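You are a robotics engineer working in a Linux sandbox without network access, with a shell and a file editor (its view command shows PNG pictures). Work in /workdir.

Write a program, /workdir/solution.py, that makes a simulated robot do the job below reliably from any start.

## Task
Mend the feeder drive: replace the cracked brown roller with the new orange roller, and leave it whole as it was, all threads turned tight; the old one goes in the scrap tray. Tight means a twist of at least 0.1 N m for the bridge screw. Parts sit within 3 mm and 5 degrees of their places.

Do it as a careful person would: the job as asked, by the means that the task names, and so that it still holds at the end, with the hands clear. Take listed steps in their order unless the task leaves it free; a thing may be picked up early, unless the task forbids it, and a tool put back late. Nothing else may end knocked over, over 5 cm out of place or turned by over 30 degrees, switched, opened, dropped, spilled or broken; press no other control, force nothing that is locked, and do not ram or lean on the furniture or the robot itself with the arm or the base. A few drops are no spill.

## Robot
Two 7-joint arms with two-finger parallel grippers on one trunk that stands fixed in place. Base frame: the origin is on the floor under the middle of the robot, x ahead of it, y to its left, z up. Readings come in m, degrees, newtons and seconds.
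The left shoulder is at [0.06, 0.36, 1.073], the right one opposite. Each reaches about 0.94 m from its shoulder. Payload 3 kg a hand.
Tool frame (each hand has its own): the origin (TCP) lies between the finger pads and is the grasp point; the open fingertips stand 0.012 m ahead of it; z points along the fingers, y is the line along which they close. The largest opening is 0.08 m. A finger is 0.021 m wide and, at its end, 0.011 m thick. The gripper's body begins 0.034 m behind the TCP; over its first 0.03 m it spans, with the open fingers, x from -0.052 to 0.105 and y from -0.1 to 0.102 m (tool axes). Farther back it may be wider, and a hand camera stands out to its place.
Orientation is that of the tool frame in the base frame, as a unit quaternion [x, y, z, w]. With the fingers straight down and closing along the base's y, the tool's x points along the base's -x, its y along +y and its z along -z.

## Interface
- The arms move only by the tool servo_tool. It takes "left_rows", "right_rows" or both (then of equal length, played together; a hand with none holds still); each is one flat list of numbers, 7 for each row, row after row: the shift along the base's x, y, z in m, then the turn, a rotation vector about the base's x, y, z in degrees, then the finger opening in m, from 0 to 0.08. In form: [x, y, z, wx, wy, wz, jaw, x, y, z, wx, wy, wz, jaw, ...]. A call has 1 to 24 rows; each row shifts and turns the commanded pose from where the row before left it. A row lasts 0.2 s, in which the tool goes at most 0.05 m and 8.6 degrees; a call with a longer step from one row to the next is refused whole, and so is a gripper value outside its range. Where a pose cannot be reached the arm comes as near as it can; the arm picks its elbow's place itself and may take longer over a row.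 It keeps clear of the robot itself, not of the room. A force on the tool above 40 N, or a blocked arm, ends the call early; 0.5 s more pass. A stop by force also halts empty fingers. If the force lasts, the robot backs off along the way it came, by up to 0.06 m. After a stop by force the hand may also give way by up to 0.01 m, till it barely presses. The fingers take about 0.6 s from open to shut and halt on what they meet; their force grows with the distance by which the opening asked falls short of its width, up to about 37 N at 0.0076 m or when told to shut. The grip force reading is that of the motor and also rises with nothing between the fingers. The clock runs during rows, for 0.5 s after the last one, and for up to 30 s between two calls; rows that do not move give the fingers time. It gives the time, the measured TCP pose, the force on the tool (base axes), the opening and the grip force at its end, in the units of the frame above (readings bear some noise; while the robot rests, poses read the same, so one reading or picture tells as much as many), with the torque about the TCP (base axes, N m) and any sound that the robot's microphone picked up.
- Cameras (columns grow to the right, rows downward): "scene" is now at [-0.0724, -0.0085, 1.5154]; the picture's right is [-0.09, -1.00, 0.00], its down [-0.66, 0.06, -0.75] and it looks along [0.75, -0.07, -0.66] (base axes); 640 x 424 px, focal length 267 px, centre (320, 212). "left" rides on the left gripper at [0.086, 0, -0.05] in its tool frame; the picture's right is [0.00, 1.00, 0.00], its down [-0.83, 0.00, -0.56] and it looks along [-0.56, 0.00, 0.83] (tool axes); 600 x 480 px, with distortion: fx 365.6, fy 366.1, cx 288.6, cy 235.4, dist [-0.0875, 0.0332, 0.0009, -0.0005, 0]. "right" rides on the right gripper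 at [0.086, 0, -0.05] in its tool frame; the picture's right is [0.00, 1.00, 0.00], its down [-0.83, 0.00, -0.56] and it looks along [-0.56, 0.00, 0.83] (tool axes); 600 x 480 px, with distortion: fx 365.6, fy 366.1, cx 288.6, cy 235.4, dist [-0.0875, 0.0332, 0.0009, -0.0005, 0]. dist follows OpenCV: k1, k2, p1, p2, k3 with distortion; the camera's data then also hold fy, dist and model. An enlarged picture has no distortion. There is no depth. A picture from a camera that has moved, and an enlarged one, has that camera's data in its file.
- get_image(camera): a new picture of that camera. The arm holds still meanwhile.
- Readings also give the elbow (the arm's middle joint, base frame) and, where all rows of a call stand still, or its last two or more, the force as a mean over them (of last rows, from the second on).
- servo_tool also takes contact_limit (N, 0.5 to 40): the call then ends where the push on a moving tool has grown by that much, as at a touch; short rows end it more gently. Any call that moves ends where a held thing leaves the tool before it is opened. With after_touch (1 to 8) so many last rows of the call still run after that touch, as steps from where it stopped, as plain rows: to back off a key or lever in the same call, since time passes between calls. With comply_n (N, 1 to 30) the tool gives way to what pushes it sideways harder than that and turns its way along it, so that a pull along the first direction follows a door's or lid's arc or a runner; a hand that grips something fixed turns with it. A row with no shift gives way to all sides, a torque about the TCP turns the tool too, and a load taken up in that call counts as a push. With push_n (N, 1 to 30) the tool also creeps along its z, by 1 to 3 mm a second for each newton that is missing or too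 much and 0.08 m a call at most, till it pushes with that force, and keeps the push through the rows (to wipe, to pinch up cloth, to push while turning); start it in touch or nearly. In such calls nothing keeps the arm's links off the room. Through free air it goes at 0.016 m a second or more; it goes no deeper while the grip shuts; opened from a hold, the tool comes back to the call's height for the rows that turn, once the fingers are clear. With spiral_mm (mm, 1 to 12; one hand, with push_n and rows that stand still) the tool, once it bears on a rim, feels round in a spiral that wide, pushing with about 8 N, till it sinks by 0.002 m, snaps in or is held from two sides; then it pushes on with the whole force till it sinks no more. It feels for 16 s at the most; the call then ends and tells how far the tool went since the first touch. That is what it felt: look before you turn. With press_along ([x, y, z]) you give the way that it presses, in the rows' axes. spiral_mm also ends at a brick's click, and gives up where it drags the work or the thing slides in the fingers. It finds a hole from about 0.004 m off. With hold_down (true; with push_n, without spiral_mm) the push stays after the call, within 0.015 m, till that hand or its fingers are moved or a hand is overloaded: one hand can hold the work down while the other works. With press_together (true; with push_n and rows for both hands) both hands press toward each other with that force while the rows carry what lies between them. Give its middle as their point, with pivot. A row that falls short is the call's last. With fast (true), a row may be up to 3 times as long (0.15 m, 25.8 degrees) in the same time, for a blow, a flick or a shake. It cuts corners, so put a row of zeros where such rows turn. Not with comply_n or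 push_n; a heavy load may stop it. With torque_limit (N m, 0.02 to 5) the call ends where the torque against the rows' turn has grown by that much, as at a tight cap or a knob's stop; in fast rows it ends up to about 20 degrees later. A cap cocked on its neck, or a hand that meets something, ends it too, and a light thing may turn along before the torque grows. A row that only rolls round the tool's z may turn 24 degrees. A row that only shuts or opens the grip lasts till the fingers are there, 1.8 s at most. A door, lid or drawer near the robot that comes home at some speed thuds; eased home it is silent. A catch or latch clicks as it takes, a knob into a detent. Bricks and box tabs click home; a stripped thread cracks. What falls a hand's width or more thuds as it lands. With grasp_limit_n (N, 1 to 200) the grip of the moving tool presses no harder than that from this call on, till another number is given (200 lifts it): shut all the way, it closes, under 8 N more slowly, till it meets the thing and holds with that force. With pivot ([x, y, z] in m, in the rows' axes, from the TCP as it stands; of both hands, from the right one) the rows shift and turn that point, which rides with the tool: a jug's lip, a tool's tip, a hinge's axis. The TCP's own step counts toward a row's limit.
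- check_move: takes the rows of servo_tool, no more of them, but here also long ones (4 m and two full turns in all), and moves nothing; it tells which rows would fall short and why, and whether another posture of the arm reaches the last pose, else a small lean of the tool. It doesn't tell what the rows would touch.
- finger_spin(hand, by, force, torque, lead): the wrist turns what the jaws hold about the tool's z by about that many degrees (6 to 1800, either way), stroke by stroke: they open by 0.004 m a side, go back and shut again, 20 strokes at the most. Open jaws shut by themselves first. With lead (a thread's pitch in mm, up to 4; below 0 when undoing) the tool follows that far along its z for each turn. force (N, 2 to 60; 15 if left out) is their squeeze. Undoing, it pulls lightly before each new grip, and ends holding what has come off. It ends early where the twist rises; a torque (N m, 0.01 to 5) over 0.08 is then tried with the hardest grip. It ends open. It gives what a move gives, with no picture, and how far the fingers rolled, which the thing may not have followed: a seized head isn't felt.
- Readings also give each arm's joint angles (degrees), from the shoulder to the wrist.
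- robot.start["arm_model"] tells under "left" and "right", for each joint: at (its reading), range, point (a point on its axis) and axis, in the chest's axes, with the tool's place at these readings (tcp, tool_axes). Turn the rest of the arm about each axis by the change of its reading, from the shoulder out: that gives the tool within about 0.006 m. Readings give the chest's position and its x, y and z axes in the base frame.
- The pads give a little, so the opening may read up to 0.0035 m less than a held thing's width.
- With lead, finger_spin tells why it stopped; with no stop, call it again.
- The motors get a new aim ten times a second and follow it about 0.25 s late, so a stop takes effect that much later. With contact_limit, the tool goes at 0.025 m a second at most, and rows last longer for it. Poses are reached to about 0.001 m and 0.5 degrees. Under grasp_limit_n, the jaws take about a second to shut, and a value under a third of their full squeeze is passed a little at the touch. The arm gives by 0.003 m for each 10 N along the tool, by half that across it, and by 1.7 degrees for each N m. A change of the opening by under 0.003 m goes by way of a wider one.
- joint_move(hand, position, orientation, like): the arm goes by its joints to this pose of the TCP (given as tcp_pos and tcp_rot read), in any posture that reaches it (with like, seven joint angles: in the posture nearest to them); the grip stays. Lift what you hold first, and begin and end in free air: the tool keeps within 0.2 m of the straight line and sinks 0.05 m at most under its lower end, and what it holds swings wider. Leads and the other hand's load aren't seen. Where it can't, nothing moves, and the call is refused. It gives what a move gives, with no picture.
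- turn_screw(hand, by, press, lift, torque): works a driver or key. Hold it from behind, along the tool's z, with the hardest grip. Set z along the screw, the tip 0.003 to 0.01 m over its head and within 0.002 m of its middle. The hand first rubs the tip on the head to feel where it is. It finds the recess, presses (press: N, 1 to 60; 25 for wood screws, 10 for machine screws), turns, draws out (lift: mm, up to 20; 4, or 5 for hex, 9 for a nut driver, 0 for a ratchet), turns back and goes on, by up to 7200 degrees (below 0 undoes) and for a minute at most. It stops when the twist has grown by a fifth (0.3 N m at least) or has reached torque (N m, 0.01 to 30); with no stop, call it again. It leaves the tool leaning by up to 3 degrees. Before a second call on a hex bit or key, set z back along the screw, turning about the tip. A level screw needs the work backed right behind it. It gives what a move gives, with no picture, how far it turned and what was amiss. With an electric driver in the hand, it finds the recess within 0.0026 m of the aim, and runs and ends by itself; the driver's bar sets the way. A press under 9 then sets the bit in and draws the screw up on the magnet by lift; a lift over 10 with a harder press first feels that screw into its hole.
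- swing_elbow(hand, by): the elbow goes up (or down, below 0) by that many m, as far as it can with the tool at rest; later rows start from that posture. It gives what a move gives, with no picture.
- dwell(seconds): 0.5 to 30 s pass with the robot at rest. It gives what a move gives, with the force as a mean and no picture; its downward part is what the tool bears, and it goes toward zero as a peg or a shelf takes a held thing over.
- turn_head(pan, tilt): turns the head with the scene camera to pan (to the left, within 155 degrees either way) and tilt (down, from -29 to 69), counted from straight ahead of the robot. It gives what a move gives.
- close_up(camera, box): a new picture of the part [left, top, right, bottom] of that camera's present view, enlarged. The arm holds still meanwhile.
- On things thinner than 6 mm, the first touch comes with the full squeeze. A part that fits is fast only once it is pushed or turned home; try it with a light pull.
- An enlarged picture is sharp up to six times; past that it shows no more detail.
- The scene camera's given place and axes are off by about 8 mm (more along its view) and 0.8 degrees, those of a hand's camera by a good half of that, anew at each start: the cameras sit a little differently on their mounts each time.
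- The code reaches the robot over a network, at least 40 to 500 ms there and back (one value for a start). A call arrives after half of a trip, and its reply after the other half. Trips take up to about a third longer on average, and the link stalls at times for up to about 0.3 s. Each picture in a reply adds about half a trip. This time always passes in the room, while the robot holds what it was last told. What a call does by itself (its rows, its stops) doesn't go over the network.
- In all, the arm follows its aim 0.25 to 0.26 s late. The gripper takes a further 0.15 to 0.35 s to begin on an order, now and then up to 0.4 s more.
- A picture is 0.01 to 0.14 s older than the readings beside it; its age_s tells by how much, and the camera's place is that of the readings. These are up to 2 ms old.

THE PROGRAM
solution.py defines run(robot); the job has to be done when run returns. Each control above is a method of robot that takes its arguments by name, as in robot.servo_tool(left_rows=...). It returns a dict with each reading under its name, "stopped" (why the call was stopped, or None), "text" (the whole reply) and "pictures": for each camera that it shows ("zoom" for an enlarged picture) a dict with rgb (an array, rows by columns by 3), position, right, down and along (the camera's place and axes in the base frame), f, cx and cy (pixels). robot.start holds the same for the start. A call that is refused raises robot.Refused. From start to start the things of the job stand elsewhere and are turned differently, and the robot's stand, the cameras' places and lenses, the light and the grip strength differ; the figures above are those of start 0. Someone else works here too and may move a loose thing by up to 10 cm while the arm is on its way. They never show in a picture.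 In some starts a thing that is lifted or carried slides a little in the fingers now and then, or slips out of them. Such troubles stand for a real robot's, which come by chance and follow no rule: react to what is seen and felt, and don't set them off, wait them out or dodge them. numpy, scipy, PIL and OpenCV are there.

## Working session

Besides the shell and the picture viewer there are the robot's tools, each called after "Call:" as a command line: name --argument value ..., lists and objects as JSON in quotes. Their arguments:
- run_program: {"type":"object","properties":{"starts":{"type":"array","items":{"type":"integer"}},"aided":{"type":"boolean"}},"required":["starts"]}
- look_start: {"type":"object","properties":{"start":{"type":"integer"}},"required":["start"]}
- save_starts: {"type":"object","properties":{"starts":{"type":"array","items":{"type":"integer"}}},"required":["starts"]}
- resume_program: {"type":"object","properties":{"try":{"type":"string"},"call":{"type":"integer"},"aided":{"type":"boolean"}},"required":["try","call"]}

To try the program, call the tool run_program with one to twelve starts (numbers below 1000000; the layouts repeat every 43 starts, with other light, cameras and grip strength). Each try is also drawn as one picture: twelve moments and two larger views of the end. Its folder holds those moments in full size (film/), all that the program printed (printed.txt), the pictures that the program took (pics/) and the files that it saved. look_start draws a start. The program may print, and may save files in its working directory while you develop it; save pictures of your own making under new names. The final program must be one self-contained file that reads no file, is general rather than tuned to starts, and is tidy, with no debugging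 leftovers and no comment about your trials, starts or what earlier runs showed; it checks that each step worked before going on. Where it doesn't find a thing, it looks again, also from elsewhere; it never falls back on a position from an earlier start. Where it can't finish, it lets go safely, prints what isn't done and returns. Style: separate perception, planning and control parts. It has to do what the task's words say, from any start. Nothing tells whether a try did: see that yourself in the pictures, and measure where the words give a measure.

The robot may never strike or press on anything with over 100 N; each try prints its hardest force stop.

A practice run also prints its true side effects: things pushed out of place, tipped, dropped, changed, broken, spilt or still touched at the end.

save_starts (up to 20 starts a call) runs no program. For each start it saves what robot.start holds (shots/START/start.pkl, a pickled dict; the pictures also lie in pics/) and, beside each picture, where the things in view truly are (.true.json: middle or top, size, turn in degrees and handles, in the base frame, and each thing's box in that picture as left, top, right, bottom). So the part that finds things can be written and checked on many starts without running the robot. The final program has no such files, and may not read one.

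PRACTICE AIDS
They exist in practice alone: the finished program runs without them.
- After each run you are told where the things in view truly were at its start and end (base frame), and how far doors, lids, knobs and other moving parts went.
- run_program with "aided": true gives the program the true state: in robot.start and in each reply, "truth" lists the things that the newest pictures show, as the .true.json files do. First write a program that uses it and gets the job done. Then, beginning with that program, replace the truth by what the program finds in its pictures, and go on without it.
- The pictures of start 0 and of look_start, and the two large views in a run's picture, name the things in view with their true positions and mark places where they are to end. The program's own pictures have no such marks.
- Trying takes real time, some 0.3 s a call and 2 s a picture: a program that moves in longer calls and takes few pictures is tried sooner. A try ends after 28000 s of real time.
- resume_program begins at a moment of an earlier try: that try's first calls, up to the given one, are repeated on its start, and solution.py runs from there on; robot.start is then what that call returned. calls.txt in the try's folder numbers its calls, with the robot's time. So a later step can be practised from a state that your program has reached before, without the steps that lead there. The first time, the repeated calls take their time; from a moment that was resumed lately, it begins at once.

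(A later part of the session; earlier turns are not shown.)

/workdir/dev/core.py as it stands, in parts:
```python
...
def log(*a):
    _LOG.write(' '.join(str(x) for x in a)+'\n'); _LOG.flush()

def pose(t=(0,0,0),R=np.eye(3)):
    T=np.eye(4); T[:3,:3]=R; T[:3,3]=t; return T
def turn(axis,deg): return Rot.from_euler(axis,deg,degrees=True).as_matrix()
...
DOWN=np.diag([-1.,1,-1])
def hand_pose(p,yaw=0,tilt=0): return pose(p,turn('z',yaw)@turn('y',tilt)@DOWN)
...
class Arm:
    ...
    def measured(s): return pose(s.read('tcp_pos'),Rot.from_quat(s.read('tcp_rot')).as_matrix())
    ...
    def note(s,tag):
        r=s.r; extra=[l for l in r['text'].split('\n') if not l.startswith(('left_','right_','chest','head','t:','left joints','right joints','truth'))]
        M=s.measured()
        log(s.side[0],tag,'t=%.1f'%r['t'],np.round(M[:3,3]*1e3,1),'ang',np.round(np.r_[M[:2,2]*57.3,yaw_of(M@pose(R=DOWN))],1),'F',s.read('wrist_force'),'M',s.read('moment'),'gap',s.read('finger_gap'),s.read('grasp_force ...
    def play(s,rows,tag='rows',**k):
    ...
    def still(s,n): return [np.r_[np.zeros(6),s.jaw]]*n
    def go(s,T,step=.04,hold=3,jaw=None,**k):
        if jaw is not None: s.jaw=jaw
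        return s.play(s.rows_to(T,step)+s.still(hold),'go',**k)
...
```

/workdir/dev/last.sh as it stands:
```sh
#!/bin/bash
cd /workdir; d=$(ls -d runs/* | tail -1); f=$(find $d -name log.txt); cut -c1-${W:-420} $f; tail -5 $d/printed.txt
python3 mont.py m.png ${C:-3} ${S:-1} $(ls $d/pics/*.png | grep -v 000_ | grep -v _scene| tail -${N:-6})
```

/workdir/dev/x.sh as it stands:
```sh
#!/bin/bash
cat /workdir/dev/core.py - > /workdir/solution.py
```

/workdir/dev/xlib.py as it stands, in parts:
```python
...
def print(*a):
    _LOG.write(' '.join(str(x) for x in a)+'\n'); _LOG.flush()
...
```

View /workdir/start0/pics/000_scene.png

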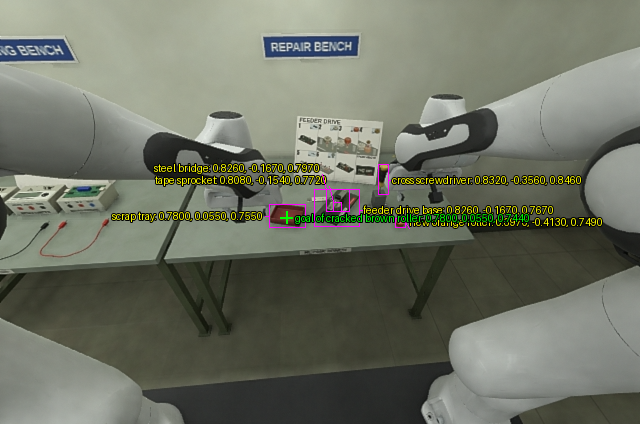

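```bash
cd /workdir && python3 mont.py m.png 3 1 shots/{1,3,4,6,11,19}/pics/000_scene.png; ls shots/1 shots/1/pics; cat shots/1/pics/000_scene.true.json | head -60; cat mont.py; nproc; python3 -c "import cv2,scipy,numpy;print(cv2.__version__,scipy.__version__,numpy.__version__)"
```

```text
shots/1:
pics
start.pkl

shots/1/pics:
000_left.json
000_left.png
000_left.true.json
000_right.json
000_right.png
000_right.true.json
000_scene.json
000_scene.png
000_scene.true.json
{"time_s": 0.0, "things": [{"name": "feeder drive base", "centre": [0.73, -0.023, 0.767], "size": [0.22, 0.11, 0.055], "yaw": -139.0, "tilt": 0, "foot_top_z": [0.74, 0.795], "box": [301, 193, 358, 237]}, {"name": "tape sprocket", "centre": [0.747, -0.008, 0.772], "size": [0.046, 0.046, 0.027], "yaw": -139.0, "tilt": 0, "foot_top_z": [0.759, 0.786], "box": [319, 204, 329, 213]}, {"name": "new orange roller", "centre": [0.701, -0.25, 0.749], "size": [0.036, 0.036, 0.018], "yaw": -16.0, "tilt": 0, "foot_top_z": [0.74, 0.758], "box": [382, 217, 393, 226]}, {"name": "brass spacer", "centre": [0.713, -0.038, 0.781], "size": [0.02, 0.02, 0.009], "yaw": -139.0, "tilt": 0, "foot_top_z": [0.777, 0.786]}, {"name": "steel bridge", "centre": [0.73, -0.023, 0.797], "size": [0.164, 0.024, 0.021], "yaw": -139.0, "tilt": 0, "foot_top_z": [0.787, 0.808], "box": [314, 194, 346, 220]}, {"name": "bridge screw", "centre": [0.782, 0.023, 0.789], "size": [0.011, 0.011, 0.013], "yaw": -139.0, "tilt": 0, "foot_top_z": [0.783, 0.796]}, {"name": "bridge screw", "centre": [0.677, -0.069, 0.789], "size": [0.011, 0.011, 0.013], "yaw": -139.0, "tilt": 0, "foot_top_z": [0.783, 0.796]}, {"name": "cracked brown roller", "centre": [0.713, -0.038, 0.768], "size": [0.036, 0.036, 0.018], "yaw": -139.0, "tilt": 0, "foot_top_z": [0.759, 0.777],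 "box": [328, 210, 337, 219]}, {"name": "scrap", "top": [0.85, 0.3, 0.744], "size": [0.124, 0.094], "yaw": -90.0}, {"name": "cross screwdriver", "centre": [0.832, -0.255, 0.846], "size": [0.204, 0.034, 0.031], "yaw": -107.0, "tilt": 87, "foot_top_z": [0.743, 0.949], "handles": [[0.833, -0.251, 0.903]]}, {"name": "scrap tray", "centre": [0.85, 0.3, 0.755], "size": [0.13, 0.1, 0.03], "yaw": -90.0, "tilt": 0, "foot_top_z": [0.74, 0.77], "box": [235, 181, 271, 202]}]}import sys
from PIL import Image, ImageDraw
# usage: mont.py out cols scale files...
out,cols,sc=sys.argv[1],int(sys.argv[2]),float(sys.argv[3])
fs=sys.argv[4:]
ims=[Image.open(f).convert('RGB') for f in fs]
w=int(max(i.width for i in ims)*sc);h=int(max(i.height for i in ims)*sc)
rows=(len(ims)+cols-1)//cols
W=Image.new('RGB',(cols*w,rows*h))
for k,(i,f) in enumerate(zip(ims,fs)):
    i=i.resize((int(i.width*sc),int(i.height*sc)),Image.LANCZOS)
    ImageDraw.Draw(i).text((3,3),'/'.join(f.split('/')[-3:]).replace('/pics',''),fill=(255,255,0))
    W.paste(i,((k%cols)*w,(k//cols)*h))
W.save(out)
2
4.12.0 1.16.1 2.3.5
```

View /workdir/m.png

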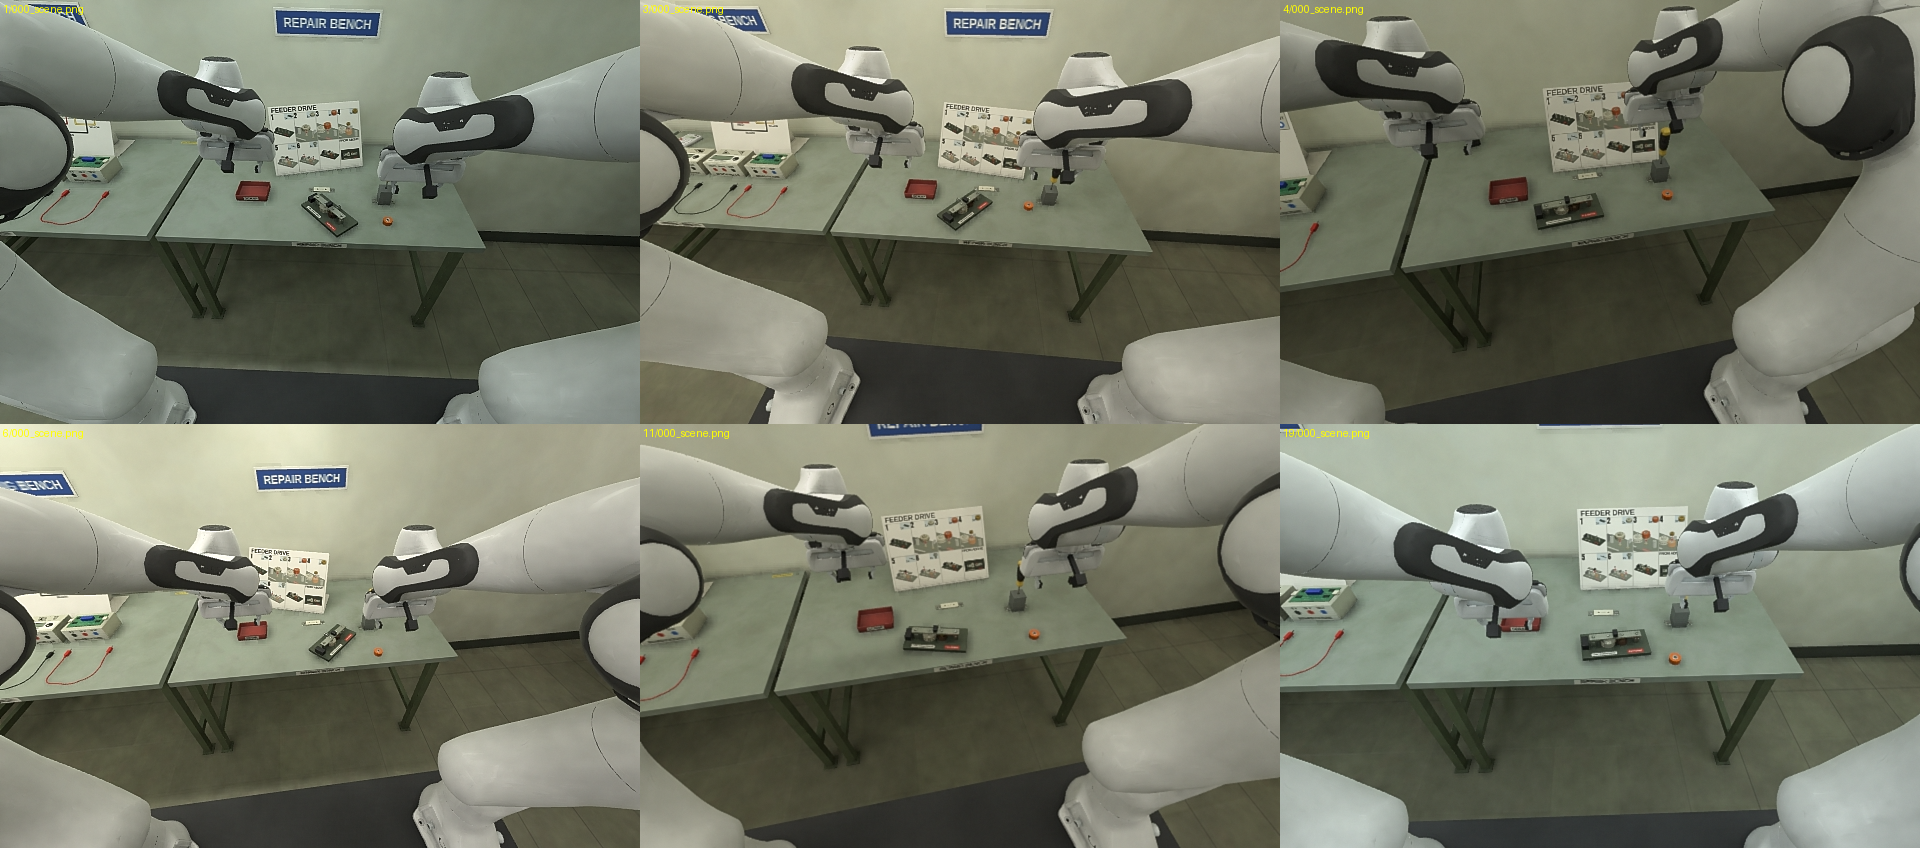

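```bash
cd /workdir && cat >> dev/core.py <<'EOF'
def roll(A,tip,deg,step=22,head=0,tail=0,lift=0,**k):
    n=int(np.ceil(abs(deg)/step)); z=A.measured()[:3,2]
    rows=[np.r_[0,0,lift,0,0,0,0]]*head+[np.r_[0,0,0,-z*deg/n,0]]*n+A.still(tail)
    A.r=A.robot.servo_tool(right_rows=np.ravel(rows).tolist(),pivot=(A.aim[:3,:3]@tip).tolist(),**k); A.aim=A.measured(); A.note('roll')
EOF
sed -n '/^def run/,$p' solution.py > dev/run17.py; dev/x.sh < dev/run17.py; cat runs/016_start5/calls.txt | tail -8; cat $(find runs/016_start5 -name log.txt) | cut -c1-300
```

```text
14 24.1 s close_up
15 26.2 s servo_tool
16 28.0 s servo_tool
17 30.6 s servo_tool
18 33.1 s servo_tool
19 34.5 s servo_tool
20 34.6 s get_image
21 35.5 s servo_tool
l go t=2.6 [ 447.9  420.  1099.8] ang [-0.1  0.  -0.1] F [-0.4  0.2  0.5] M [ 0.03 -0.01  0.03] gap 0.0799 0.1 
r go t=5.5 [647.4  29.7 950.2] ang [ 0.   0.  -0.1] F [-0.2 -0.9 -0.4] M [ 0.   -0.01  0.  ] gap 0.0798 0.1 
r go t=7.1 [605.6  27.7 885.7] ang [-0.1  0.  -2.9] F [ 0.2 -0.4 -0.3] M [0.01 0.05 0.  ] gap 0.0798 0.0 
cal 0.91 1.0 [ 83.37   2.67 -45.8 ] [646.9  28.3 740.8] -78.44
r go t=9.5 [607.    9.2 888.6] ang [-0.1 -0.  26.7] F [ 0.5 -0.5 -0.3] M [0.   0.04 0.01] gap 0.0798 0.0 
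cal 0.92 0.96 [ 83.36   2.9  -45.78] [645.8  29.2 739.7] -78.32
mount [0.08336, 0.002903, -0.045779, -0.462917, -0.466632, 1.523792]
r go t=12.0 [ 650.4 -148.8 1000.8] ang [ 0.  -0.1  0. ] F [-0.7  0.9  0.7] M [ 0.    0.03 -0.01] gap 0.0798 0.1 
r go t=14.4 [ 783.5 -300.6  982. ] ang [ 0.  -0.1  0. ] F [-0.7  0.7  0. ] M [-0.02  0.01 -0.01] gap 0.0798 0.1 
r go t=16.2 [ 784.8 -300.9  924.1] ang [ 0.  -0.1  0. ] F [0.4 0.1 0.7] M [-0.02 -0.01  0.  ] gap 0.0798 0.1 
r grip t=18.1 [ 784.8 -300.9  924.1] ang [0. 0. 0.] F [-0.9  0.5 -0.2] M [0.01 0.03 0.  ] gap 0.0284 38.6 
r go t=20.4 [ 782.8 -302.2 1015. ] ang [ 0.  -0.1  0. ] F [-0.1  0.4 -0.4] M [-0.03 -0.01  0.06] gap 0.0284 38.7 
r go t=22.4 [ 650.5 -300.7 1000.1] ang [ 0.  -0.1  0. ] F [ 0.1  0.3 -1.1] M [ 0.02  0.   -0.01] gap 0.0284 39.4 
r go t=24.0 [ 649.5 -300.   930.4] ang [ 0.  -0.1  0. ] F [-0.3 -0.6 -1.1] M [-0.04 -0.02  0.01] gap 0.0284 39.0 
   tip px [294.2681 219.0879] 77.17357 4.560747881874471
r touch t=26.2 [ 650.4 -299.2  920. ] ang [ 0.  -0.1  0. ] F [-0.3 -0.3  0.1] M [0.01 0.   0.01] gap 0.0284 39.2 stopped in row 7 (right hand): the force on the tool changed by as much as was asked
r go t=28.0 [ 649.8 -300.  1010.4] ang [ 0.  -0.1  0. ] F [ 0.2  0.  -1.6] M [0.02 0.   0.01] gap 0.0284 38.8 
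tip [  5.7986  -1.2173 180.3214]
r go t=30.6 [ 667.1  -38.1 1004.5] ang [-0.1  0.3  0.2] F [-0.1  0.7 -1.2] M [-0.03 -0.01  0.02] gap 0.0284 39.4 
r go t=33.1 [ 663.2  -44.3 1005.3] ang [  0.2   0.  -65.3] F [-0.3 -0.2 -1.1] M [ 0.   -0.01 -0.03] gap 0.0284 38.7 
r go t=34.5 [663.9 -45.4 979.2] ang [  0.2   0.1 -65.7] F [ 0.1 -0.1 -0.8] M [ 0.02  0.01 -0.03] gap 0.0284 38.7 
   drive [646.78  29.6  740.17] -78.49 0.46
r go t=35.5 [664.7 -44.3 977.8] ang [ -0.2   0.1 -65.1] F [0.7 0.  0.1] M [0.   0.04 0.03] gap 0.0284 39.0 
```

Call:
run_program --starts '[5]' --aided true

```text
start 5: the program crashed; ended at 36 s after 22 calls; force stops 0; side effects: fd driver is still touched; picture: runs/017_start5/film.png
truly, at the start (base frame, m): feeder drive base middle [0.647, 0.029, 0.767], turned -78.0 degrees; tape sprocket middle [0.642, 0.051, 0.772], turned -78.0 degrees; new orange roller middle [0.718, -0.181, 0.749], turned -25.0 degrees; brass spacer middle [0.651, 0.007, 0.781], turned -78.0 degrees; steel bridge middle [0.647, 0.029, 0.797], turned -78.0 degrees; bridge screw middle [0.632, 0.097, 0.789], turned -78.0 degrees; bridge screw middle [0.661, -0.04, 0.789], turned -78.0 degrees; cracked brown roller middle [0.651, 0.007, 0.768], turned -78.0 degrees; scrap top [0.8, 0.25, 0.744], turned -90.0 degrees; scrap tray middle [0.8, 0.25, 0.755], turned -90.0 degrees; cross screwdriver middle [0.782, -0.306, 0.846], turned -107.0 degrees
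truly, at the end (base frame, m): feeder drive base middle [0.647, 0.029, 0.767], turned -78.0 degrees; tape sprocket middle [0.642, 0.051, 0.772], turned -78.0 degrees; new orange roller middle [0.718, -0.181, 0.749], turned -25.0 degrees; steel bridge middle [0.647, 0.029, 0.797], turned -78.0 degrees; bridge screw middle [0.632, 0.097, 0.789], turned -78.0 degrees; bridge screw middle [0.661, -0.04, 0.789], turned -78.0 degrees; cracked brown roller middle [0.651, 0.007, 0.768], turned -78.0 degrees; scrap top [0.8, 0.25, 0.744], turned -90.0 degrees; cross screwdriver middle [0.659, -0.045, 0.9], turned -169.0 degrees; leaflet middle [1.012, -0.065, 0.873], turned -105.0 degrees; scrap tray middle [0.8, 0.25, 0.755], turned -90.0 degrees
Traceback (most recent call last):
  File "solution.py", line 229, in run
    for u in(.07,-.07): B=undo(R,tip,B,u); R.look(apply(B,[u,0,.056]),100); show(R.truth,'screw ')
                          ~~~~^^^^^^^^^^^
  File "solution.py", line 212, in undo
    roll(A,tip,S,head=4,tail=2,push_n=8); log('   in',np.round(apply(inv(B)@A.aim,tip)*1e3,1)); show(A.r.get('truth'),'screw ')
    ~~~~^^^^^^^^^^^^^^^^^^^^^^^^^^^^^^^^
  File "solution.py", line 218, in roll
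    A.r=A.robot.servo_tool(right_rows=np.ravel(rows).tolist(),pivot=(A.aim[:3,:3]@tip).tolist(),**k); A.aim=A.measured(); A.note('roll')
        ~~~~~~~~~~~~~~~~~~^^^^^^^^^^^^^^^^^^^^^^^^^^^^^^^^^^^^^^^^^^^^^^^^^^^^^^^^^^^^^^^^^^^^^^^^^^
Refused: row 5 steps farther than a row can; nothing moved
```

```bash
cd /workdir && ls runs/014_start5 runs/014_start5/*/ | head -60; cat runs/014_start5/printed.txt | cut -c1-250 | head -30; grep -n "pivot" -r dev/*.py runs/014_start5/*.py | cut -c1-300
```

```text
runs/014_start5:
calls.txt
film
film.png
log.txt
pics
printed.txt
solution.py

runs/014_start5/film/:
00_36s.png
01_42s.png
02_47s.png
03_60s.png
04_66s.png
05_71s.png
06_80s.png
07_86s.png
08_92s.png
09_107s.png
10_115s.png
11_118s.png

runs/014_start5/pics/:
033_zoom.json
033_zoom.png
039_zoom.json
039_zoom.png
046_zoom.json
046_zoom.png
053_zoom.json
053_zoom.png
059_zoom.json
059_zoom.png
066_zoom.json
066_zoom.png
072_zoom.json
072_zoom.png
079_zoom.json
079_zoom.png
085_zoom.json
085_zoom.png
090_zoom.json
090_zoom.png
dev/core.py:202:    A.r=A.robot.servo_tool(right_rows=np.ravel(rows).tolist(),pivot=(A.aim[:3,:3]@tip).tolist(),**k); A.aim=A.measured(); A.note('roll')
dev/core.py:218:    A.r=A.robot.servo_tool(right_rows=np.ravel(rows).tolist(),pivot=(A.aim[:3,:3]@tip).tolist(),**k); A.aim=A.measured(); A.note('roll')
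runs/014_start5/solution.py:158:    R.r=R.robot.servo_tool(right_rows=np.ravel(rows).tolist(),pivot=(R.aim[:3,:3]@TIP).tolist(),**k); R.aim=R.measured(); R.note('roll'); log('     tip',np.round(apply(R.aim,TIP)*1e3,1))
```

```bash
cd /workdir && sed -n '150,200p' runs/014_start5/solution.py; cut -c1-260 runs/014_start5/log.txt | head -40
```

```text
    M,B,r=calibrate(S,T0,MOUNT); M[2,3]+=B[2,3]-.74; B[2,3]=.74; A.mount=M; log('mount',repr(untwist(inv(MOUNT)@M).round(5).tolist()),B[:3,3],yaw_of(B)); return B
LEVEL=[.01,.01,.01,.002,.002,.04]
def drive(A,B,bridge=True):
    v=A.look(); T,q=fit(v,drive_edges(v,B,bridge),B,LEVEL); log('drive',np.round(T[:3,3]*1e3,2),round(yaw_of(T),2),round(q,2)); return T
TIP=np.array([.0047,-.0003,.180])
def roll(R,deg,step=24,tail=0,**k):
    n=int(np.ceil(abs(deg)/step)); z=R.aim[:3,2]; tip=apply(R.aim,TIP)
    rows=[np.r_[0,0,0,-z*deg/n,0]]*n+R.still(tail)
    R.r=R.robot.servo_tool(right_rows=np.ravel(rows).tolist(),pivot=(R.aim[:3,:3]@TIP).tolist(),**k); R.aim=R.measured(); R.note('roll'); log('     tip',np.round(apply(R.aim,TIP)*1e3,1))
def run(robot):
    R=Arm(robot,'right'); L=Arm(robot,'left')
    s=np.array([.661,-.04,.796])
    R.by([.0046,0,-.005]); roll(R,-60); L.look(s,100)
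    for i in range(7):
        R.play(R.still(5),'press',push_n=8); log('     tip',np.round(apply(R.aim,TIP)*1e3,1))
        if i==0:
            for j in range(3): roll(R,30,step=10,push_n=8)
            roll(R,180,push_n=8,tail=2)
        else: roll(R,270,push_n=8,tail=2)
        L.look(s,100); show(L.truth,'screw')
        R.by([0,0,.008],hold=0); roll(R,-270)
    R.by([0,0,.02],step=.005)
    L.look(s,100); show(L.truth,'driver','screw','base')
r go t=40.4 [666.7 -39.3 981.8] ang [ 0.1  0.2 -0.1] F [ 1.2  0.1 -0.6] M [ 0.02  0.   -0.03] gap 0.029 39.5 
r roll t=41.7 [664.5 -43.2 980.6] ang [  0.1   0.4 -59.3] F [ 0.2  0.7 -0.3] M [-0.03 -0.01  0.  ] gap 0.029 39.5 
     tip [662.1 -38.2 800.6]
r press t=43.6 [664.8 -43.5 972.5] ang [ -0.3   0.  -60.2] F [-1.2 -0.4  7.3] M [-0.27  0.14  0.01] gap 0.029 39.3 
     tip [661.4 -39.5 792.5]
r roll t=44.8 [665.8 -40.9 971.7] ang [ -0.3  -0.3 -30.3] F [-1.9 -1.9  6.7] M [-0.29  0.21  0.  ] gap 0.029 38.8 
     tip [660.6 -39.6 791.7]
r roll t=46.0 [667.  -39.8 970.7] ang [-0.5  0.2 -0.1] F [-0.3 -0.6  5.6] M [-0.09  0.02  0.01] gap 0.029 39.0 
     tip [660.9 -39.4 790.7]
r roll t=47.2 [667.5 -36.3 970.9] ang [-0.4 -0.1 30. ] F [ 0.2 -1.2  7.8] M [-0.26  0.04 -0.02] gap 0.029 39.0 
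     tip [662.2 -39.3 790.9]
r roll t=50.4 [658.2 -40.2 971.5] ang [  -0.8   -0.6 -150.1] F [-1.7 -1.2  6.9] M [-0.14  0.29  0.  ] gap 0.029 38.9 
     tip [659.6 -39.4 791.4]
       bridge screw [0.632, 0.097, 0.789] -78.0 0 [0.783, 0.796]
       bridge screw [0.661, -0.04, 0.79] 126.0 0 [0.784, 0.797]
       cross screwdriver [0.658, -0.037, 0.896] 114.0 87 [0.793, 0.999]
r go t=51.4 [659.2 -41.8 975. ] ang [  -0.3   -0.6 -150.1] F [ 0.  -0.1 -1.1] M [-0.02  0.04  0.  ] gap 0.029 38.9 
r roll t=54.5 [663.9 -42.5 975.5] ang [ -1.   -0.1 -59.5] F [-0.4 -0.1 -0.5] M [ 0.    0.03 -0.01] gap 0.029 39.0 
     tip [658.2 -38.9 795.6]
r press t=56.1 [665.  -44.2 973.8] ang [ -1.2  -0.2 -60. ] F [-1.4 -1.1  6.5] M [-0.11  0.2  -0.04] gap 0.029 38.8 
     tip [658.6 -41.  793.9]
r roll t=60.4 [658.6 -41.  972.6] ang [  -0.9   -0.6 -149.7] F [ 0.  -1.   6.4] M [-0.11  0.   -0.03] gap 0.0287 39.1 
     tip [659.7 -40.3 792.5]
       bridge screw [0.632, 0.097, 0.789] -78.0 0 [0.783, 0.796]
       bridge screw [0.661, -0.04, 0.791] -47.0 0 [0.784, 0.797]
       cross screwdriver [0.658, -0.037, 0.896] 114.0 87 [0.794, 0.999]
r go t=61.5 [657.9 -42.4 975.4] ang [  -1.3   -0.6 -149.9] F [-0.5 -0.2 -1.4] M [-0.01 -0.01 -0.01] gap 0.0287 39.1 
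r roll t=64.6 [664.7 -43.5 975.9] ang [ -1.   -0.9 -59.3] F [ 0.7 -0.4 -0.9] M [-0.02  0.02  0.  ] gap 0.0287 38.7 
     tip [658.8 -42.3 795.9]
r press t=66.2 [664.8 -43.8 975. ] ang [ -0.9  -0.9 -59.8] F [-0.3 -0.2  7.1] M [-0.08  0.11  0.  ] gap 0.0287 39.4 
     tip [659.3 -42.8 795. ]
r roll t=70.4 [658.6 -41.6 975.1] ang [  -0.5   -0.3 -149.7] F [0.4 0.8 6.3] M [ 0.28 -0.08 -0.04] gap 0.0287 39.1 
     tip [660.9 -39.8 795.1]
       bridge screw [0.632, 0.097, 0.789] -78.0 0 [0.783, 0.796]
       bridge screw [0.661, -0.04, 0.791] -169.0 0 [0.785, 0.798]
       cross screwdriver [0.659, -0.036, 0.9] 106.0 86 [0.797, 1.003]
r go t=71.4 [659.5 -42.2 979.2] ang [  -1.    -0.9 -149.9] F [ 0.1  0.4 -1.4] M [-0.01  0.   -0.03] gap 0.0287 38.9 
r roll t=74.5 [665.6 -43.4 979.6] ang [ -0.   -0.8 -59.4] F [-0.3  0.2 -0.7] M [ 0.   -0.03 -0.05] gap 0.0287 39.0 
     tip [662.8 -41.9 799.6]
r press t=76.1 [665.  -43.2 973.6] ang [ -0.3  -0.8 -60.1] F [-1.4 -0.4  7.7] M [-0.06  0.28  0.03] gap 0.0287 39.0 
```

```bash
cd /workdir && dev/x.sh <<'EOF'
def run(robot):
    R=Arm(robot,'right')
    R.go(hand_pose([.55,-.2,1.05]))
    z=R.measured()[:3,2]
    def t(tag,rows,**k):
        try:
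            robot.servo_tool(right_rows=np.ravel(rows).tolist(),**k); log(tag,'ok')
        except robot.Refused as e: log(tag,e)
    for sh in(.0015,.0019,.0021,.003,.005):
        t(('shift',sh),[[sh,0,0,0,0,22,.08],[-sh,0,0,0,0,-22,.08]])
        t(('zshift',sh),[[0,0,sh,0,0,22,.08],[0,0,-sh,0,0,-22,.08]])
    for off in(.004,.005,.006,.01):
        t(('piv',off),[[0,0,0,0,0,22,.08],[0,0,0,0,0,-22,.08]],pivot=[off,0,-.18])
    for w in(.2,.5,1,2):
        t(('lean',w),[[0,0,0,w,0,22,.08],[0,0,0,-w,0,-22,.08]])
    t('fast',[[0,0,0,0,0,25,.08],[0,0,0,0,0,-25,.08]],pivot=[.01,0,-.18],fast=True)
EOF
```

```text
(no output)
```

Call:
run_program --starts '[5]'

```text
start 5: the program ran to its end; ended at 14 s after 20 calls; force stops 0; side effects: none; picture: runs/018_start5/film.png
truly, at the start (base frame, m): feeder drive base middle [0.647, 0.029, 0.767], turned -78.0 degrees; tape sprocket middle [0.642, 0.051, 0.772], turned -78.0 degrees; new orange roller middle [0.718, -0.181, 0.749], turned -25.0 degrees; brass spacer middle [0.651, 0.007, 0.781], turned -78.0 degrees; steel bridge middle [0.647, 0.029, 0.797], turned -78.0 degrees; bridge screw middle [0.632, 0.097, 0.789], turned -78.0 degrees; bridge screw middle [0.661, -0.04, 0.789], turned -78.0 degrees; cracked brown roller middle [0.651, 0.007, 0.768], turned -78.0 degrees; scrap top [0.8, 0.25, 0.744], turned -90.0 degrees; scrap tray middle [0.8, 0.25, 0.755], turned -90.0 degrees; cross screwdriver middle [0.782, -0.306, 0.846], turned -107.0 degrees
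truly, at the end (base frame, m): feeder drive base middle [0.647, 0.029, 0.767], turned -78.0 degrees; tape sprocket middle [0.642, 0.051, 0.772], turned -78.0 degrees; new orange roller middle [0.718, -0.181, 0.749], turned -25.0 degrees; brass spacer middle [0.651, 0.007, 0.781], turned -78.0 degrees; steel bridge middle [0.647, 0.029, 0.797], turned -78.0 degrees; bridge screw middle [0.632, 0.097, 0.789], turned -78.0 degrees; bridge screw middle [0.661, -0.04, 0.789], turned -78.0 degrees; cracked brown roller middle [0.651, 0.007, 0.768], turned -78.0 degrees; scrap top [0.8, 0.25, 0.744], turned -90.0 degrees; cross screwdriver middle [0.782, -0.306, 0.846], turned -107.0 degrees; scrap tray middle [0.8, 0.25, 0.755], turned -90.0 degrees
```

```bash
cd /workdir && cat $(ls -d runs/* | tail -1)/log.txt | cut -c1-200
```

```text
r go t=1.6 [ 549.7 -198.4 1050. ] ang [0. 0. 0.] F [ 0.1 -0.6 -0.1] M [-0.02 -0.02 -0.04] gap 0.0798 0.0 
('shift', 0.0015) ok
('zshift', 0.0015) ok
('shift', 0.0019) ok
('zshift', 0.0019) ok
('shift', 0.0021) row 1 steps farther than a row can; nothing moved
('zshift', 0.0021) row 1 steps farther than a row can; nothing moved
('shift', 0.003) row 1 steps farther than a row can; nothing moved
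('zshift', 0.003) row 1 steps farther than a row can; nothing moved
('shift', 0.005) row 1 steps farther than a row can; nothing moved
('zshift', 0.005) row 1 steps farther than a row can; nothing moved
('piv', 0.004) ok
('piv', 0.005) ok
('piv', 0.006) row 1 steps farther than a row can; nothing moved
('piv', 0.01) row 1 steps farther than a row can; nothing moved
('lean', 0.2) ok
('lean', 0.5) ok
('lean', 1) ok
('lean', 2) ok
fast ok
```

```bash
cd /workdir && cat >> dev/core.py <<'EOF'
def upright(tip,P,yaw):
    Rm=turn('z',yaw)@DOWN@Rot.align_vectors([[0,0,1]],[tip])[0].as_matrix()
    return pose(np.array(P)-Rm@tip,Rm)
def tip_to(A,tip,P,yaw,**k): return A.go(upright(tip,P,yaw),**k)
def roll(A,tip,deg,step=24,head=0,tail=0,lift=0,**k):
    n=int(np.ceil(abs(deg)/step))
    rows=[np.r_[0,0,lift,0,0,0,0]]*head+[np.r_[0,0,0,0,0,deg/n,0]]*n+A.still(tail)
    return A.play(rows,'roll',**k)
EOF
dev/x.sh < dev/run17.py
```

```text
(no output)
```

Call:
run_program --starts '[5]' --aided true

```text
start 5: the program ran to its end; ended at 230 s after 112 calls; force stops 0; side effects: fd bridge is still touched; picture: runs/019_start5/film.png
truly, at the start (base frame, m): feeder drive base middle [0.647, 0.029, 0.767], turned -78.0 degrees; tape sprocket middle [0.642, 0.051, 0.772], turned -78.0 degrees; new orange roller middle [0.718, -0.181, 0.749], turned -25.0 degrees; brass spacer middle [0.651, 0.007, 0.781], turned -78.0 degrees; steel bridge middle [0.647, 0.029, 0.797], turned -78.0 degrees; bridge screw middle [0.632, 0.097, 0.789], turned -78.0 degrees; bridge screw middle [0.661, -0.04, 0.789], turned -78.0 degrees; cracked brown roller middle [0.651, 0.007, 0.768], turned -78.0 degrees; scrap top [0.8, 0.25, 0.744], turned -90.0 degrees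; scrap tray middle [0.8, 0.25, 0.755], turned -90.0 degrees; cross screwdriver middle [0.782, -0.306, 0.846], turned -107.0 degrees
truly, at the end (base frame, m): feeder drive base middle [0.646, 0.033, 0.785], turned -77.0 degrees; tape sprocket middle [0.641, 0.054, 0.793], turned -77.0 degrees; new orange roller middle [0.718, -0.181, 0.749], turned -25.0 degrees; brass spacer middle [0.652, 0.009, 0.795], turned -77.0 degrees; steel bridge middle [0.649, 0.029, 0.836], turned -76.0 degrees; bridge screw middle [0.632, 0.096, 0.822], turned 33.0 degrees; bridge screw middle [0.665, -0.038, 0.836], turned -38.0 degrees; cracked brown roller middle [0.651, 0.011, 0.781], turned -77.0 degrees; scrap top [0.8, 0.25, 0.744], turned -90.0 degrees; cross screwdriver middle [0.61, 0.216, 0.785], turned -90.0 degrees; scrap tray middle [0.8, 0.25, 0.755], turned -90.0 degrees; leaflet middle [1.012, -0.065, 0.873], turned -105.0 degrees
```

```bash
cd /workdir && W=200 N=6 S=0.8 dev/last.sh | tail -n +19 | grep -v "^r go" | head -150
```

```text
   drive [645.55  28.32 741.04] -78.3 0.46
r roll t=41.2 [661.  -39.  973.3] ang [  -0.9   -1.7 -140. ] F [ 0.9 -0.6  8.4] M [-0.04 -0.13 -0.04] gap 0.0285 39.0 
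   in [70.   1.5 52.6]
       bridge screw [0.632, 0.097, 0.789] -78.0 0 [0.783, 0.796]
       bridge screw [0.661, -0.04, 0.79] 135.0 0 [0.784, 0.797]
r roll t=44.8 [659.9 -40.1 980.5] ang [  1.4  -1.5 -63.8] F [-0.3  0.6 -1.4] M [-0.01 -0.01 -0.02] gap 0.0285 39.5 
   drive [646.91  29.47 744.46] -78.35 0.46
r roll t=52.6 [660.6 -38.9 973.8] ang [  -0.8   -1.4 -140.2] F [-0.8 -0.3  5.9] M [-0.05  0.09 -0.01] gap 0.0285 38.3 
   in [70.  -0.1 49.7]
       bridge screw [0.632, 0.097, 0.789] -78.0 0 [0.783, 0.796]
       bridge screw [0.661, -0.04, 0.791] 53.0 0 [0.784, 0.797]
r roll t=56.2 [661.  -39.6 980.5] ang [  1.4  -1.2 -63.9] F [ 0.9  0.3 -1.3] M [-0.03  0.02 -0.01] gap 0.0285 38.6 
   drive [647.7   28.82 743.95] -78.31 0.46
r roll t=64.0 [661.2 -40.7 975.5] ang [  -1.1   -1.3 -140.1] F [-0.8 -0.5  8. ] M [-0.17  0.14  0.01] gap 0.0285 38.6 
   in [70.4 -1.4 51.9]
       bridge screw [0.632, 0.097, 0.789] -78.0 0 [0.783, 0.796]
       bridge screw [0.661, -0.04, 0.792] -39.0 0 [0.785, 0.798]
r roll t=67.5 [661.3 -41.1 981.2] ang [  0.9  -1.1 -63.6] F [ 0.9  0.2 -0.3] M [-0.02 -0.04 -0.02] gap 0.0285 38.8 
   drive [646.45  28.25 745.27] -78.39 0.46
r roll t=75.3 [660.5 -39.9 976.6] ang [  -1.1   -1.4 -140.2] F [-0.9 -0.4  8.1] M [ 0.01  0.19 -0.01] gap 0.0285 38.9 
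   in [69.6 -0.5 51.7]
       bridge screw [0.632, 0.097, 0.789] -78.0 0 [0.783, 0.796]
       bridge screw [0.661, -0.04, 0.792] -128.0 0 [0.786, 0.799]
r roll t=78.9 [661.  -39.7 983. ] ang [  1.   -1.3 -63.8] F [ 0.   0.8 -0.1] M [-0.05 -0.02 -0.06] gap 0.0285 39.0 
   drive [645.04  28.81 745.2 ] -78.42 0.46
r roll t=86.6 [659.7 -40.9 977.3] ang [  -0.8   -1.5 -139.9] F [-1.3  0.   5.6] M [ 0.01  0.11 -0.01] gap 0.0285 39.0 
   in [71.8  0.7 52.5]
       bridge screw [0.632, 0.097, 0.789] -78.0 0 [0.783, 0.796]
       bridge screw [0.661, -0.04, 0.793] 142.0 0 [0.787, 0.8]
r roll t=90.3 [659.3 -39.6 984.4] ang [  1.4  -1.2 -63.5] F [-0.5  0.1 -0.4] M [ 0.01  0.04 -0.06] gap 0.0285 38.9 
   drive [646.43  27.94 745.05] -78.22 0.46
r roll t=98.1 [662.1 -39.4 976.6] ang [  -0.9   -1.4 -140.4] F [-0.7 -0.2  6.7] M [-0.1   0.12  0.  ] gap 0.0285 38.8 
   in [69.4  1.5 51.9]
       bridge screw [0.632, 0.097, 0.789] -78.0 0 [0.783, 0.796]
       bridge screw [0.661, -0.04, 0.793] 52.0 0 [0.787, 0.8]
r roll t=101.5 [661.  -40.  985.4] ang [  0.8  -1.3 -63.6] F [ 0.3 -0.3 -1.1] M [-0.01  0.02 -0.01] gap 0.0285 38.8 
   drive [648.05  29.69 744.09] -78.2 0.46
r roll t=109.2 [662.1 -40.1 976. ] ang [  -1.2   -1.5 -140.6] F [-1.1 -0.5  7.5] M [-0.12  0.14  0.01] gap 0.0285 38.9 
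   in [71.6 -1.3 52.3]
       bridge screw [0.632, 0.097, 0.789] -78.0 0 [0.783, 0.796]
       bridge screw [0.661, -0.04, 0.793] -40.0 0 [0.787, 0.8]
r roll t=112.9 [661.6 -40.  983.5] ang [  1.2  -1.4 -64.1] F [ 0.6 -0.6 -0.3] M [ 0.    0.01 -0.04] gap 0.0285 38.4 
       bridge screw [0.632, 0.097, 0.789] -78.0 0 [0.783, 0.796]
       bridge screw [0.661, -0.04, 0.793] -40.0 0 [0.787, 0.8]
   drive [647.46  28.6  742.76] -78.42 0.82
r roll t=127.9 [632.4  97.8 972.7] ang [  -0.8   -1.8 -131. ] F [-1.3 -1.8  7.3] M [-0.24  0.1   0.01] gap 0.0285 38.8 
   in [-70.   -1.4  50.3]
       bridge screw [0.632, 0.097, 0.79] 144.0 0 [0.784, 0.797]
       bridge screw [0.661, -0.04, 0.793] -40.0 0 [0.787, 0.8]
r roll t=131.5 [631.4  97.4 980. ] ang [  1.2  -1.  -54.9] F [-0.9  0.4 -0.8] M [0.01 0.02 0.  ] gap 0.0285 38.9 
   drive [646.01  29.44 743.41] -78.37 0.82
r roll t=139.2 [632.   96.3 973.7] ang [  -0.9   -1.7 -131.3] F [-0.7 -1.   7.9] M [-0.23  0.09 -0.01] gap 0.0285 39.3 
   in [-67.8  -0.9  50.6]
       bridge screw [0.632, 0.097, 0.791] 62.0 0 [0.784, 0.797]
       bridge screw [0.661, -0.04, 0.793] -40.0 0 [0.787, 0.8]
r roll t=142.8 [631.2  95.5 981. ] ang [  1.3  -1.2 -54.5] F [ 0.   0.  -1.3] M [0.01 0.01 0.01] gap 0.0285 38.7 
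   drive [645.98  27.35 744.02] -78.3 0.81
r roll t=150.5 [631.5  97.  973.6] ang [  -0.6   -1.2 -131. ] F [-0.9 -1.   7.3] M [-0.25  0.11  0.03] gap 0.0285 39.2 
   in [-72.1   0.4  49.9]
       bridge screw [0.632, 0.097, 0.792] -29.0 0 [0.785, 0.798]
       bridge screw [0.661, -0.04, 0.793] -40.0 0 [0.787, 0.8]
r roll t=154.2 [632.6  97.1 981. ] ang [  0.9  -1.  -54.9] F [ 0.7  0.9 -0.7] M [-0.01  0.03 -0.01] gap 0.0285 39.1 
   drive [645.07  28.4  742.86] -78.47 0.81
r roll t=161.9 [632.6  96.7 975.6] ang [  -0.7   -1.5 -131. ] F [-0.2 -0.4  7.1] M [-0.1  -0.01  0.02] gap 0.0285 38.6 
   in [-69.5   1.4  53.1]
       bridge screw [0.632, 0.097, 0.792] -118.0 0 [0.786, 0.799]
       bridge screw [0.661, -0.04, 0.793] -40.0 0 [0.787, 0.8]
r roll t=165.6 [631.6  97.8 983.3] ang [  1.1  -1.2 -54.5] F [ 0.6  1.  -0.1] M [-0.03  0.01  0.01] gap 0.0285 38.9 
   drive [646.9   28.39 745.42] -78.42 0.78
r roll t=173.3 [631.7  97.2 976.1] ang [  -0.7   -1.6 -130.7] F [-0.8  0.1  6.9] M [ 0.    0.11 -0.04] gap 0.0285 39.5 
   in [-70.2  -1.   51. ]
       bridge screw [0.632, 0.097, 0.793] 152.0 0 [0.787, 0.8]
       bridge screw [0.661, -0.04, 0.793] -40.0 0 [0.787, 0.8]
r roll t=176.9 [633.1  96.8 981.8] ang [  1.1  -1.1 -54.4] F [-0.2 -0.7  0.1] M [ 0.02  0.04 -0.06] gap 0.0285 39.1 
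   drive [645.38  28.72 745.03] -78.47 0.82
r roll t=184.6 [631.8  96.6 977.1] ang [  -0.4   -1.3 -131. ] F [-0.5 -0.6  6.8] M [0.   0.05 0.  ] gap 0.0285 38.9 
   in [-69.5   1.3  52.4]
       bridge screw [0.633, 0.097, 0.793] 60.0 0 [0.787, 0.8]
       bridge screw [0.661, -0.04, 0.793] -40.0 0 [0.787, 0.8]
r roll t=188.0 [631.8  96.7 983.5] ang [  1.2  -1.1 -54.4] F [-1.   0.  -0.6] M [-0.02  0.02  0.01] gap 0.0285 39.0 
   drive [645.43  28.8  744.34] -78.32 0.81
r roll t=194.1 [631.5  97.3 969.9] ang [ -1.1   1.4 103.4] F [-0.5  0.4  0.1] M [ 0.01 -0.01  0.  ] gap 0.0002 28.7 stopped in row 12 (right hand): the held thing left the tool; the commanded pose is 
   in [-70.1  -0.6  45.9]
       bridge screw [0.631, 0.097, 0.793] 44.0 0 [0.787, 0.8]
       bridge screw [0.665, -0.039, 0.793] -38.0 0 [0.787, 0.8]
r roll t=198.5 [631.5  98.  983.5] ang [  -0.1   -1.5 -108.4] F [-0.1  0.4  0.2] M [-0.04 -0.03  0.01] gap 0.0002 28.4 right hand out of reach, approached as far as the arm can: row 12 (row 12: joint 
       bridge screw [0.631, 0.097, 0.793] 44.0 0 [0.787, 0.8]
       bridge screw [0.665, -0.039, 0.793] -38.0 0 [0.787, 0.8]
r grip t=213.7 [ 783.8 -302.1  922.8] ang [ 0.1  0.2 -0. ] F [-0.8  0.3  0.4] M [ 0.01 -0.02 -0.03] gap 0.0802 0.0 
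   drive [648.55  28.95 742.34] -76.26 0.81
r grip t=224.0 [647.6  30.2 806.3] ang [-0.2 -0.1 13.9] F [ 0.  -0.5  0.4] M [-0.04 -0.03  0.01] gap 0.0153 39.0 
       feeder drive base [0.646, 0.033, 0.785] -77.0 10 [0.739, 0.83]
       steel bridge [0.648, 0.029, 0.836] -76.0 6 [0.817, 0.856]
       bridge screw [0.631, 0.096, 0.822] 33.0 10 [0.815, 0.83]
       bridge screw [0.664, -0.038, 0.836] -38.0 6 [0.828, 0.843]
       feeder drive base [0.646, 0.033, 0.785] -77.0 10 [0.739, 0.831]
       steel bridge [0.649, 0.029, 0.836] -76.0 6 [0.817, 0.856]
       bridge screw [0.632, 0.096, 0.822] 33.0 10 [0.815, 0.83]
       bridge screw [0.665, -0.038, 0.836] -38.0 6 [0.828, 0.843]
```

View /workdir/runs/019_start5/film.png

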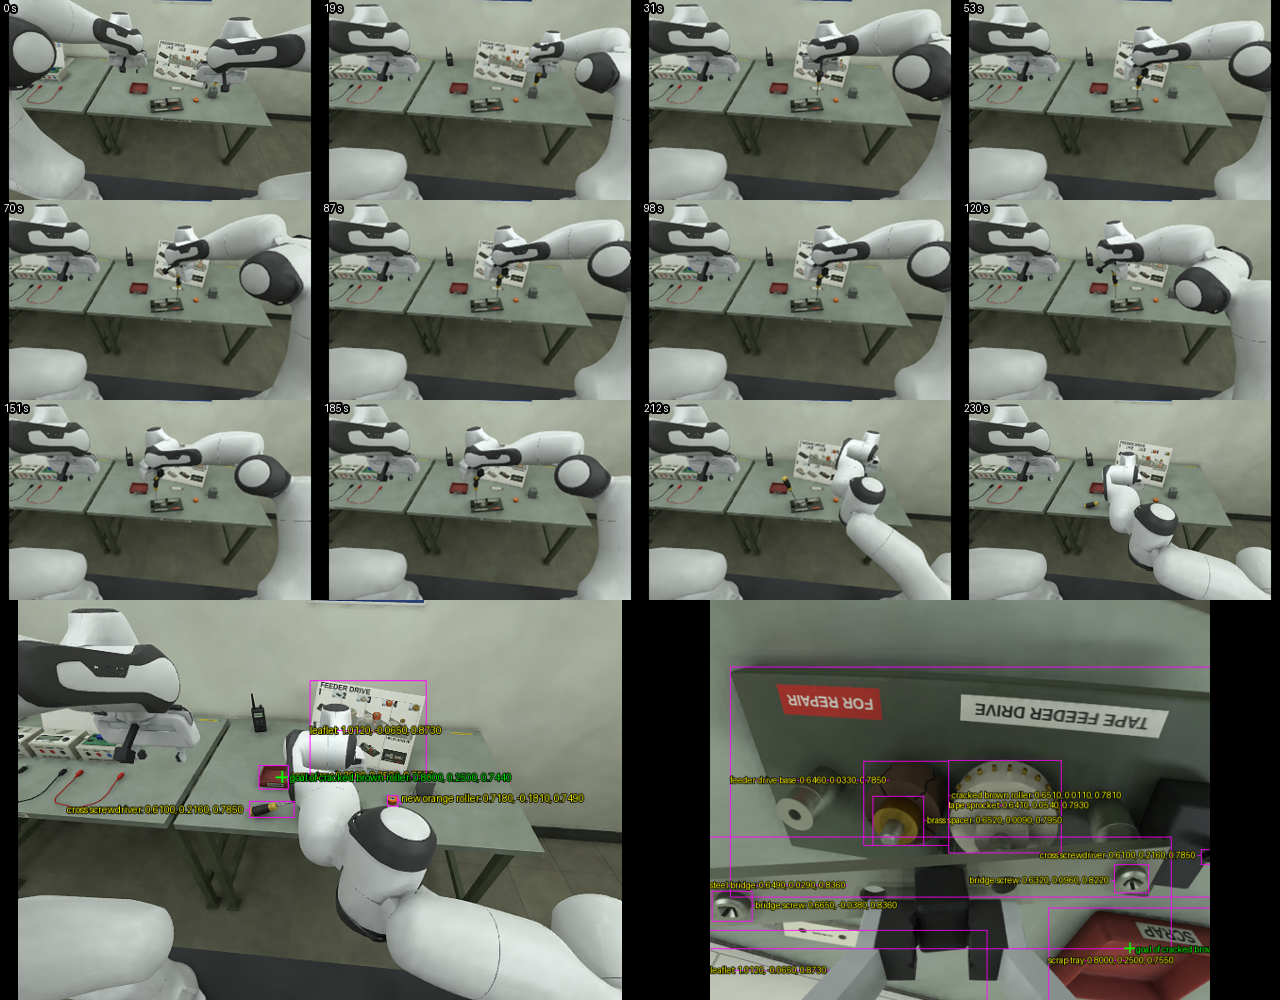

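```bash
cd /workdir && cat runs/019_start5/printed.txt | cut -c1-300; tail -32 runs/019_start5/log.txt | cut -c1-330
```

```text
   drive [645.43  28.8  744.34] -78.32 0.81
r go t=190.4 [631.8  97.2 980.7] ang [  1.2  -1.  -55.4] F [-0.1  0.4 -1. ] M [-0.02 -0.02  0.03] gap 0.0285 38.7 
r roll t=194.1 [631.5  97.3 969.9] ang [ -1.1   1.4 103.4] F [-0.5  0.4  0.1] M [ 0.01 -0.01  0.  ] gap 0.0002 28.7 stopped in row 12 (right hand): the held thing left the tool; the commanded pose is now the measured one
   in [-70.1  -0.6  45.9]
       bridge screw [0.631, 0.097, 0.793] 44.0 0 [0.787, 0.8]
       bridge screw [0.665, -0.039, 0.793] -38.0 0 [0.787, 0.8]
r roll t=198.5 [631.5  98.  983.5] ang [  -0.1   -1.5 -108.4] F [-0.1  0.4  0.2] M [-0.04 -0.03  0.01] gap 0.0002 28.4 right hand out of reach, approached as far as the arm can: row 12 (row 12: joint 7 at its end (1 is at the shoulder); short by 0.0 m and 23.0 degrees)
r go t=202.5 [ 631.9   97.7 1006.8] ang [1.6 0.5 0.1] F [-0.6  0.4 -0.3] M [ 0.02  0.01 -0.01] gap 0.0002 28.7 
       bridge screw [0.631, 0.097, 0.793] 44.0 0 [0.787, 0.8]
       bridge screw [0.665, -0.039, 0.793] -38.0 0 [0.787, 0.8]
r go t=206.1 [ 782.7 -302.2 1011.8] ang [ 0.1  0.2 -0. ] F [0.8 0.  0.4] M [ 0.01  0.   -0.02] gap 0.0002 28.6 
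r go t=208.9 [ 781.5 -301.5  973.2] ang [ 0.1  0.2 -0. ] F [-0.1  0.7  0.4] M [-0.01 -0.03  0.03] gap 0.0002 28.2 
r go t=212.1 [ 783.8 -302.1  922.8] ang [ 0.1  0.2 -0. ] F [0.1 1.  0.9] M [0.02 0.01 0.  ] gap 0.0002 28.0 
r grip t=213.7 [ 783.8 -302.1  922.8] ang [ 0.1  0.2 -0. ] F [-0.8  0.3  0.4] M [ 0.01 -0.02 -0.03] gap 0.0802 0.0 
r go t=215.5 [ 783.2 -302.6 1003. ] ang [ 0.1  0.2 -0. ] F [0.5 0.7 0.5] M [ 0.03 -0.03  0.01] gap 0.0802 0.1 
r go t=218.1 [650.3 -98.4 998.3] ang [ 0.1  0.2 -0. ] F [ 0.4 -0.4  0.8] M [ 0.01  0.01 -0.01] gap 0.0802 0.0 
r go t=220.3 [645.8  28.4 852. ] ang [ 0.3  0.3 11.6] F [-1.2  0.3  0.5] M [-0.04  0.02 -0.02] gap 0.0299 0.0 
   drive [648.55  28.95 742.34] -76.26 0.81
r go t=222.4 [647.7  30.2 806.3] ang [-0.2 -0.1 13.7] F [-0.2  0.3  1. ] M [ 0.   -0.01  0.02] gap 0.0299 0.1 
r grip t=224.0 [647.6  30.2 806.3] ang [-0.2 -0.1 13.9] F [ 0.  -0.5  0.4] M [-0.04 -0.03  0.01] gap 0.0153 39.0 
r go t=225.5 [649.5  29.  812.7] ang [-0.2 -0.3 13.9] F [ 0.3 -0.8 -2.5] M [-0.07 -0.03  0.02] gap 0.0152 38.6 
r go t=227.0 [647.6  29.2 815.3] ang [ 0.  -1.2 14.1] F [ 0.1  2.8 -9.4] M [-0.49 -0.15  0.01] gap 0.0152 39.0 
r go t=228.4 [648.4  28.1 819.7] ang [-0.1 -1.2 14. ] F [  0.9  -0.8 -11.5] M [-0.6  -0.16 -0.01] gap 0.0154 38.8 
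r go t=229.8 [647.1  29.9 851.5] ang [-0.3 -0.7 14. ] F [ -0.9   1.3 -12.3] M [-0.32 -0.04  0.02] gap 0.0153 38.6 
       feeder drive base [0.646, 0.033, 0.785] -77.0 10 [0.739, 0.83]
       steel bridge [0.648, 0.029, 0.836] -76.0 6 [0.817, 0.856]
       bridge screw [0.631, 0.096, 0.822] 33.0 10 [0.815, 0.83]
       bridge screw [0.664, -0.038, 0.836] -38.0 6 [0.828, 0.843]
       feeder drive base [0.646, 0.033, 0.785] -77.0 10 [0.739, 0.831]
       steel bridge [0.649, 0.029, 0.836] -76.0 6 [0.817, 0.856]
       bridge screw [0.632, 0.096, 0.822] 33.0 10 [0.815, 0.83]
       bridge screw [0.665, -0.038, 0.836] -38.0 6 [0.828, 0.843]
```

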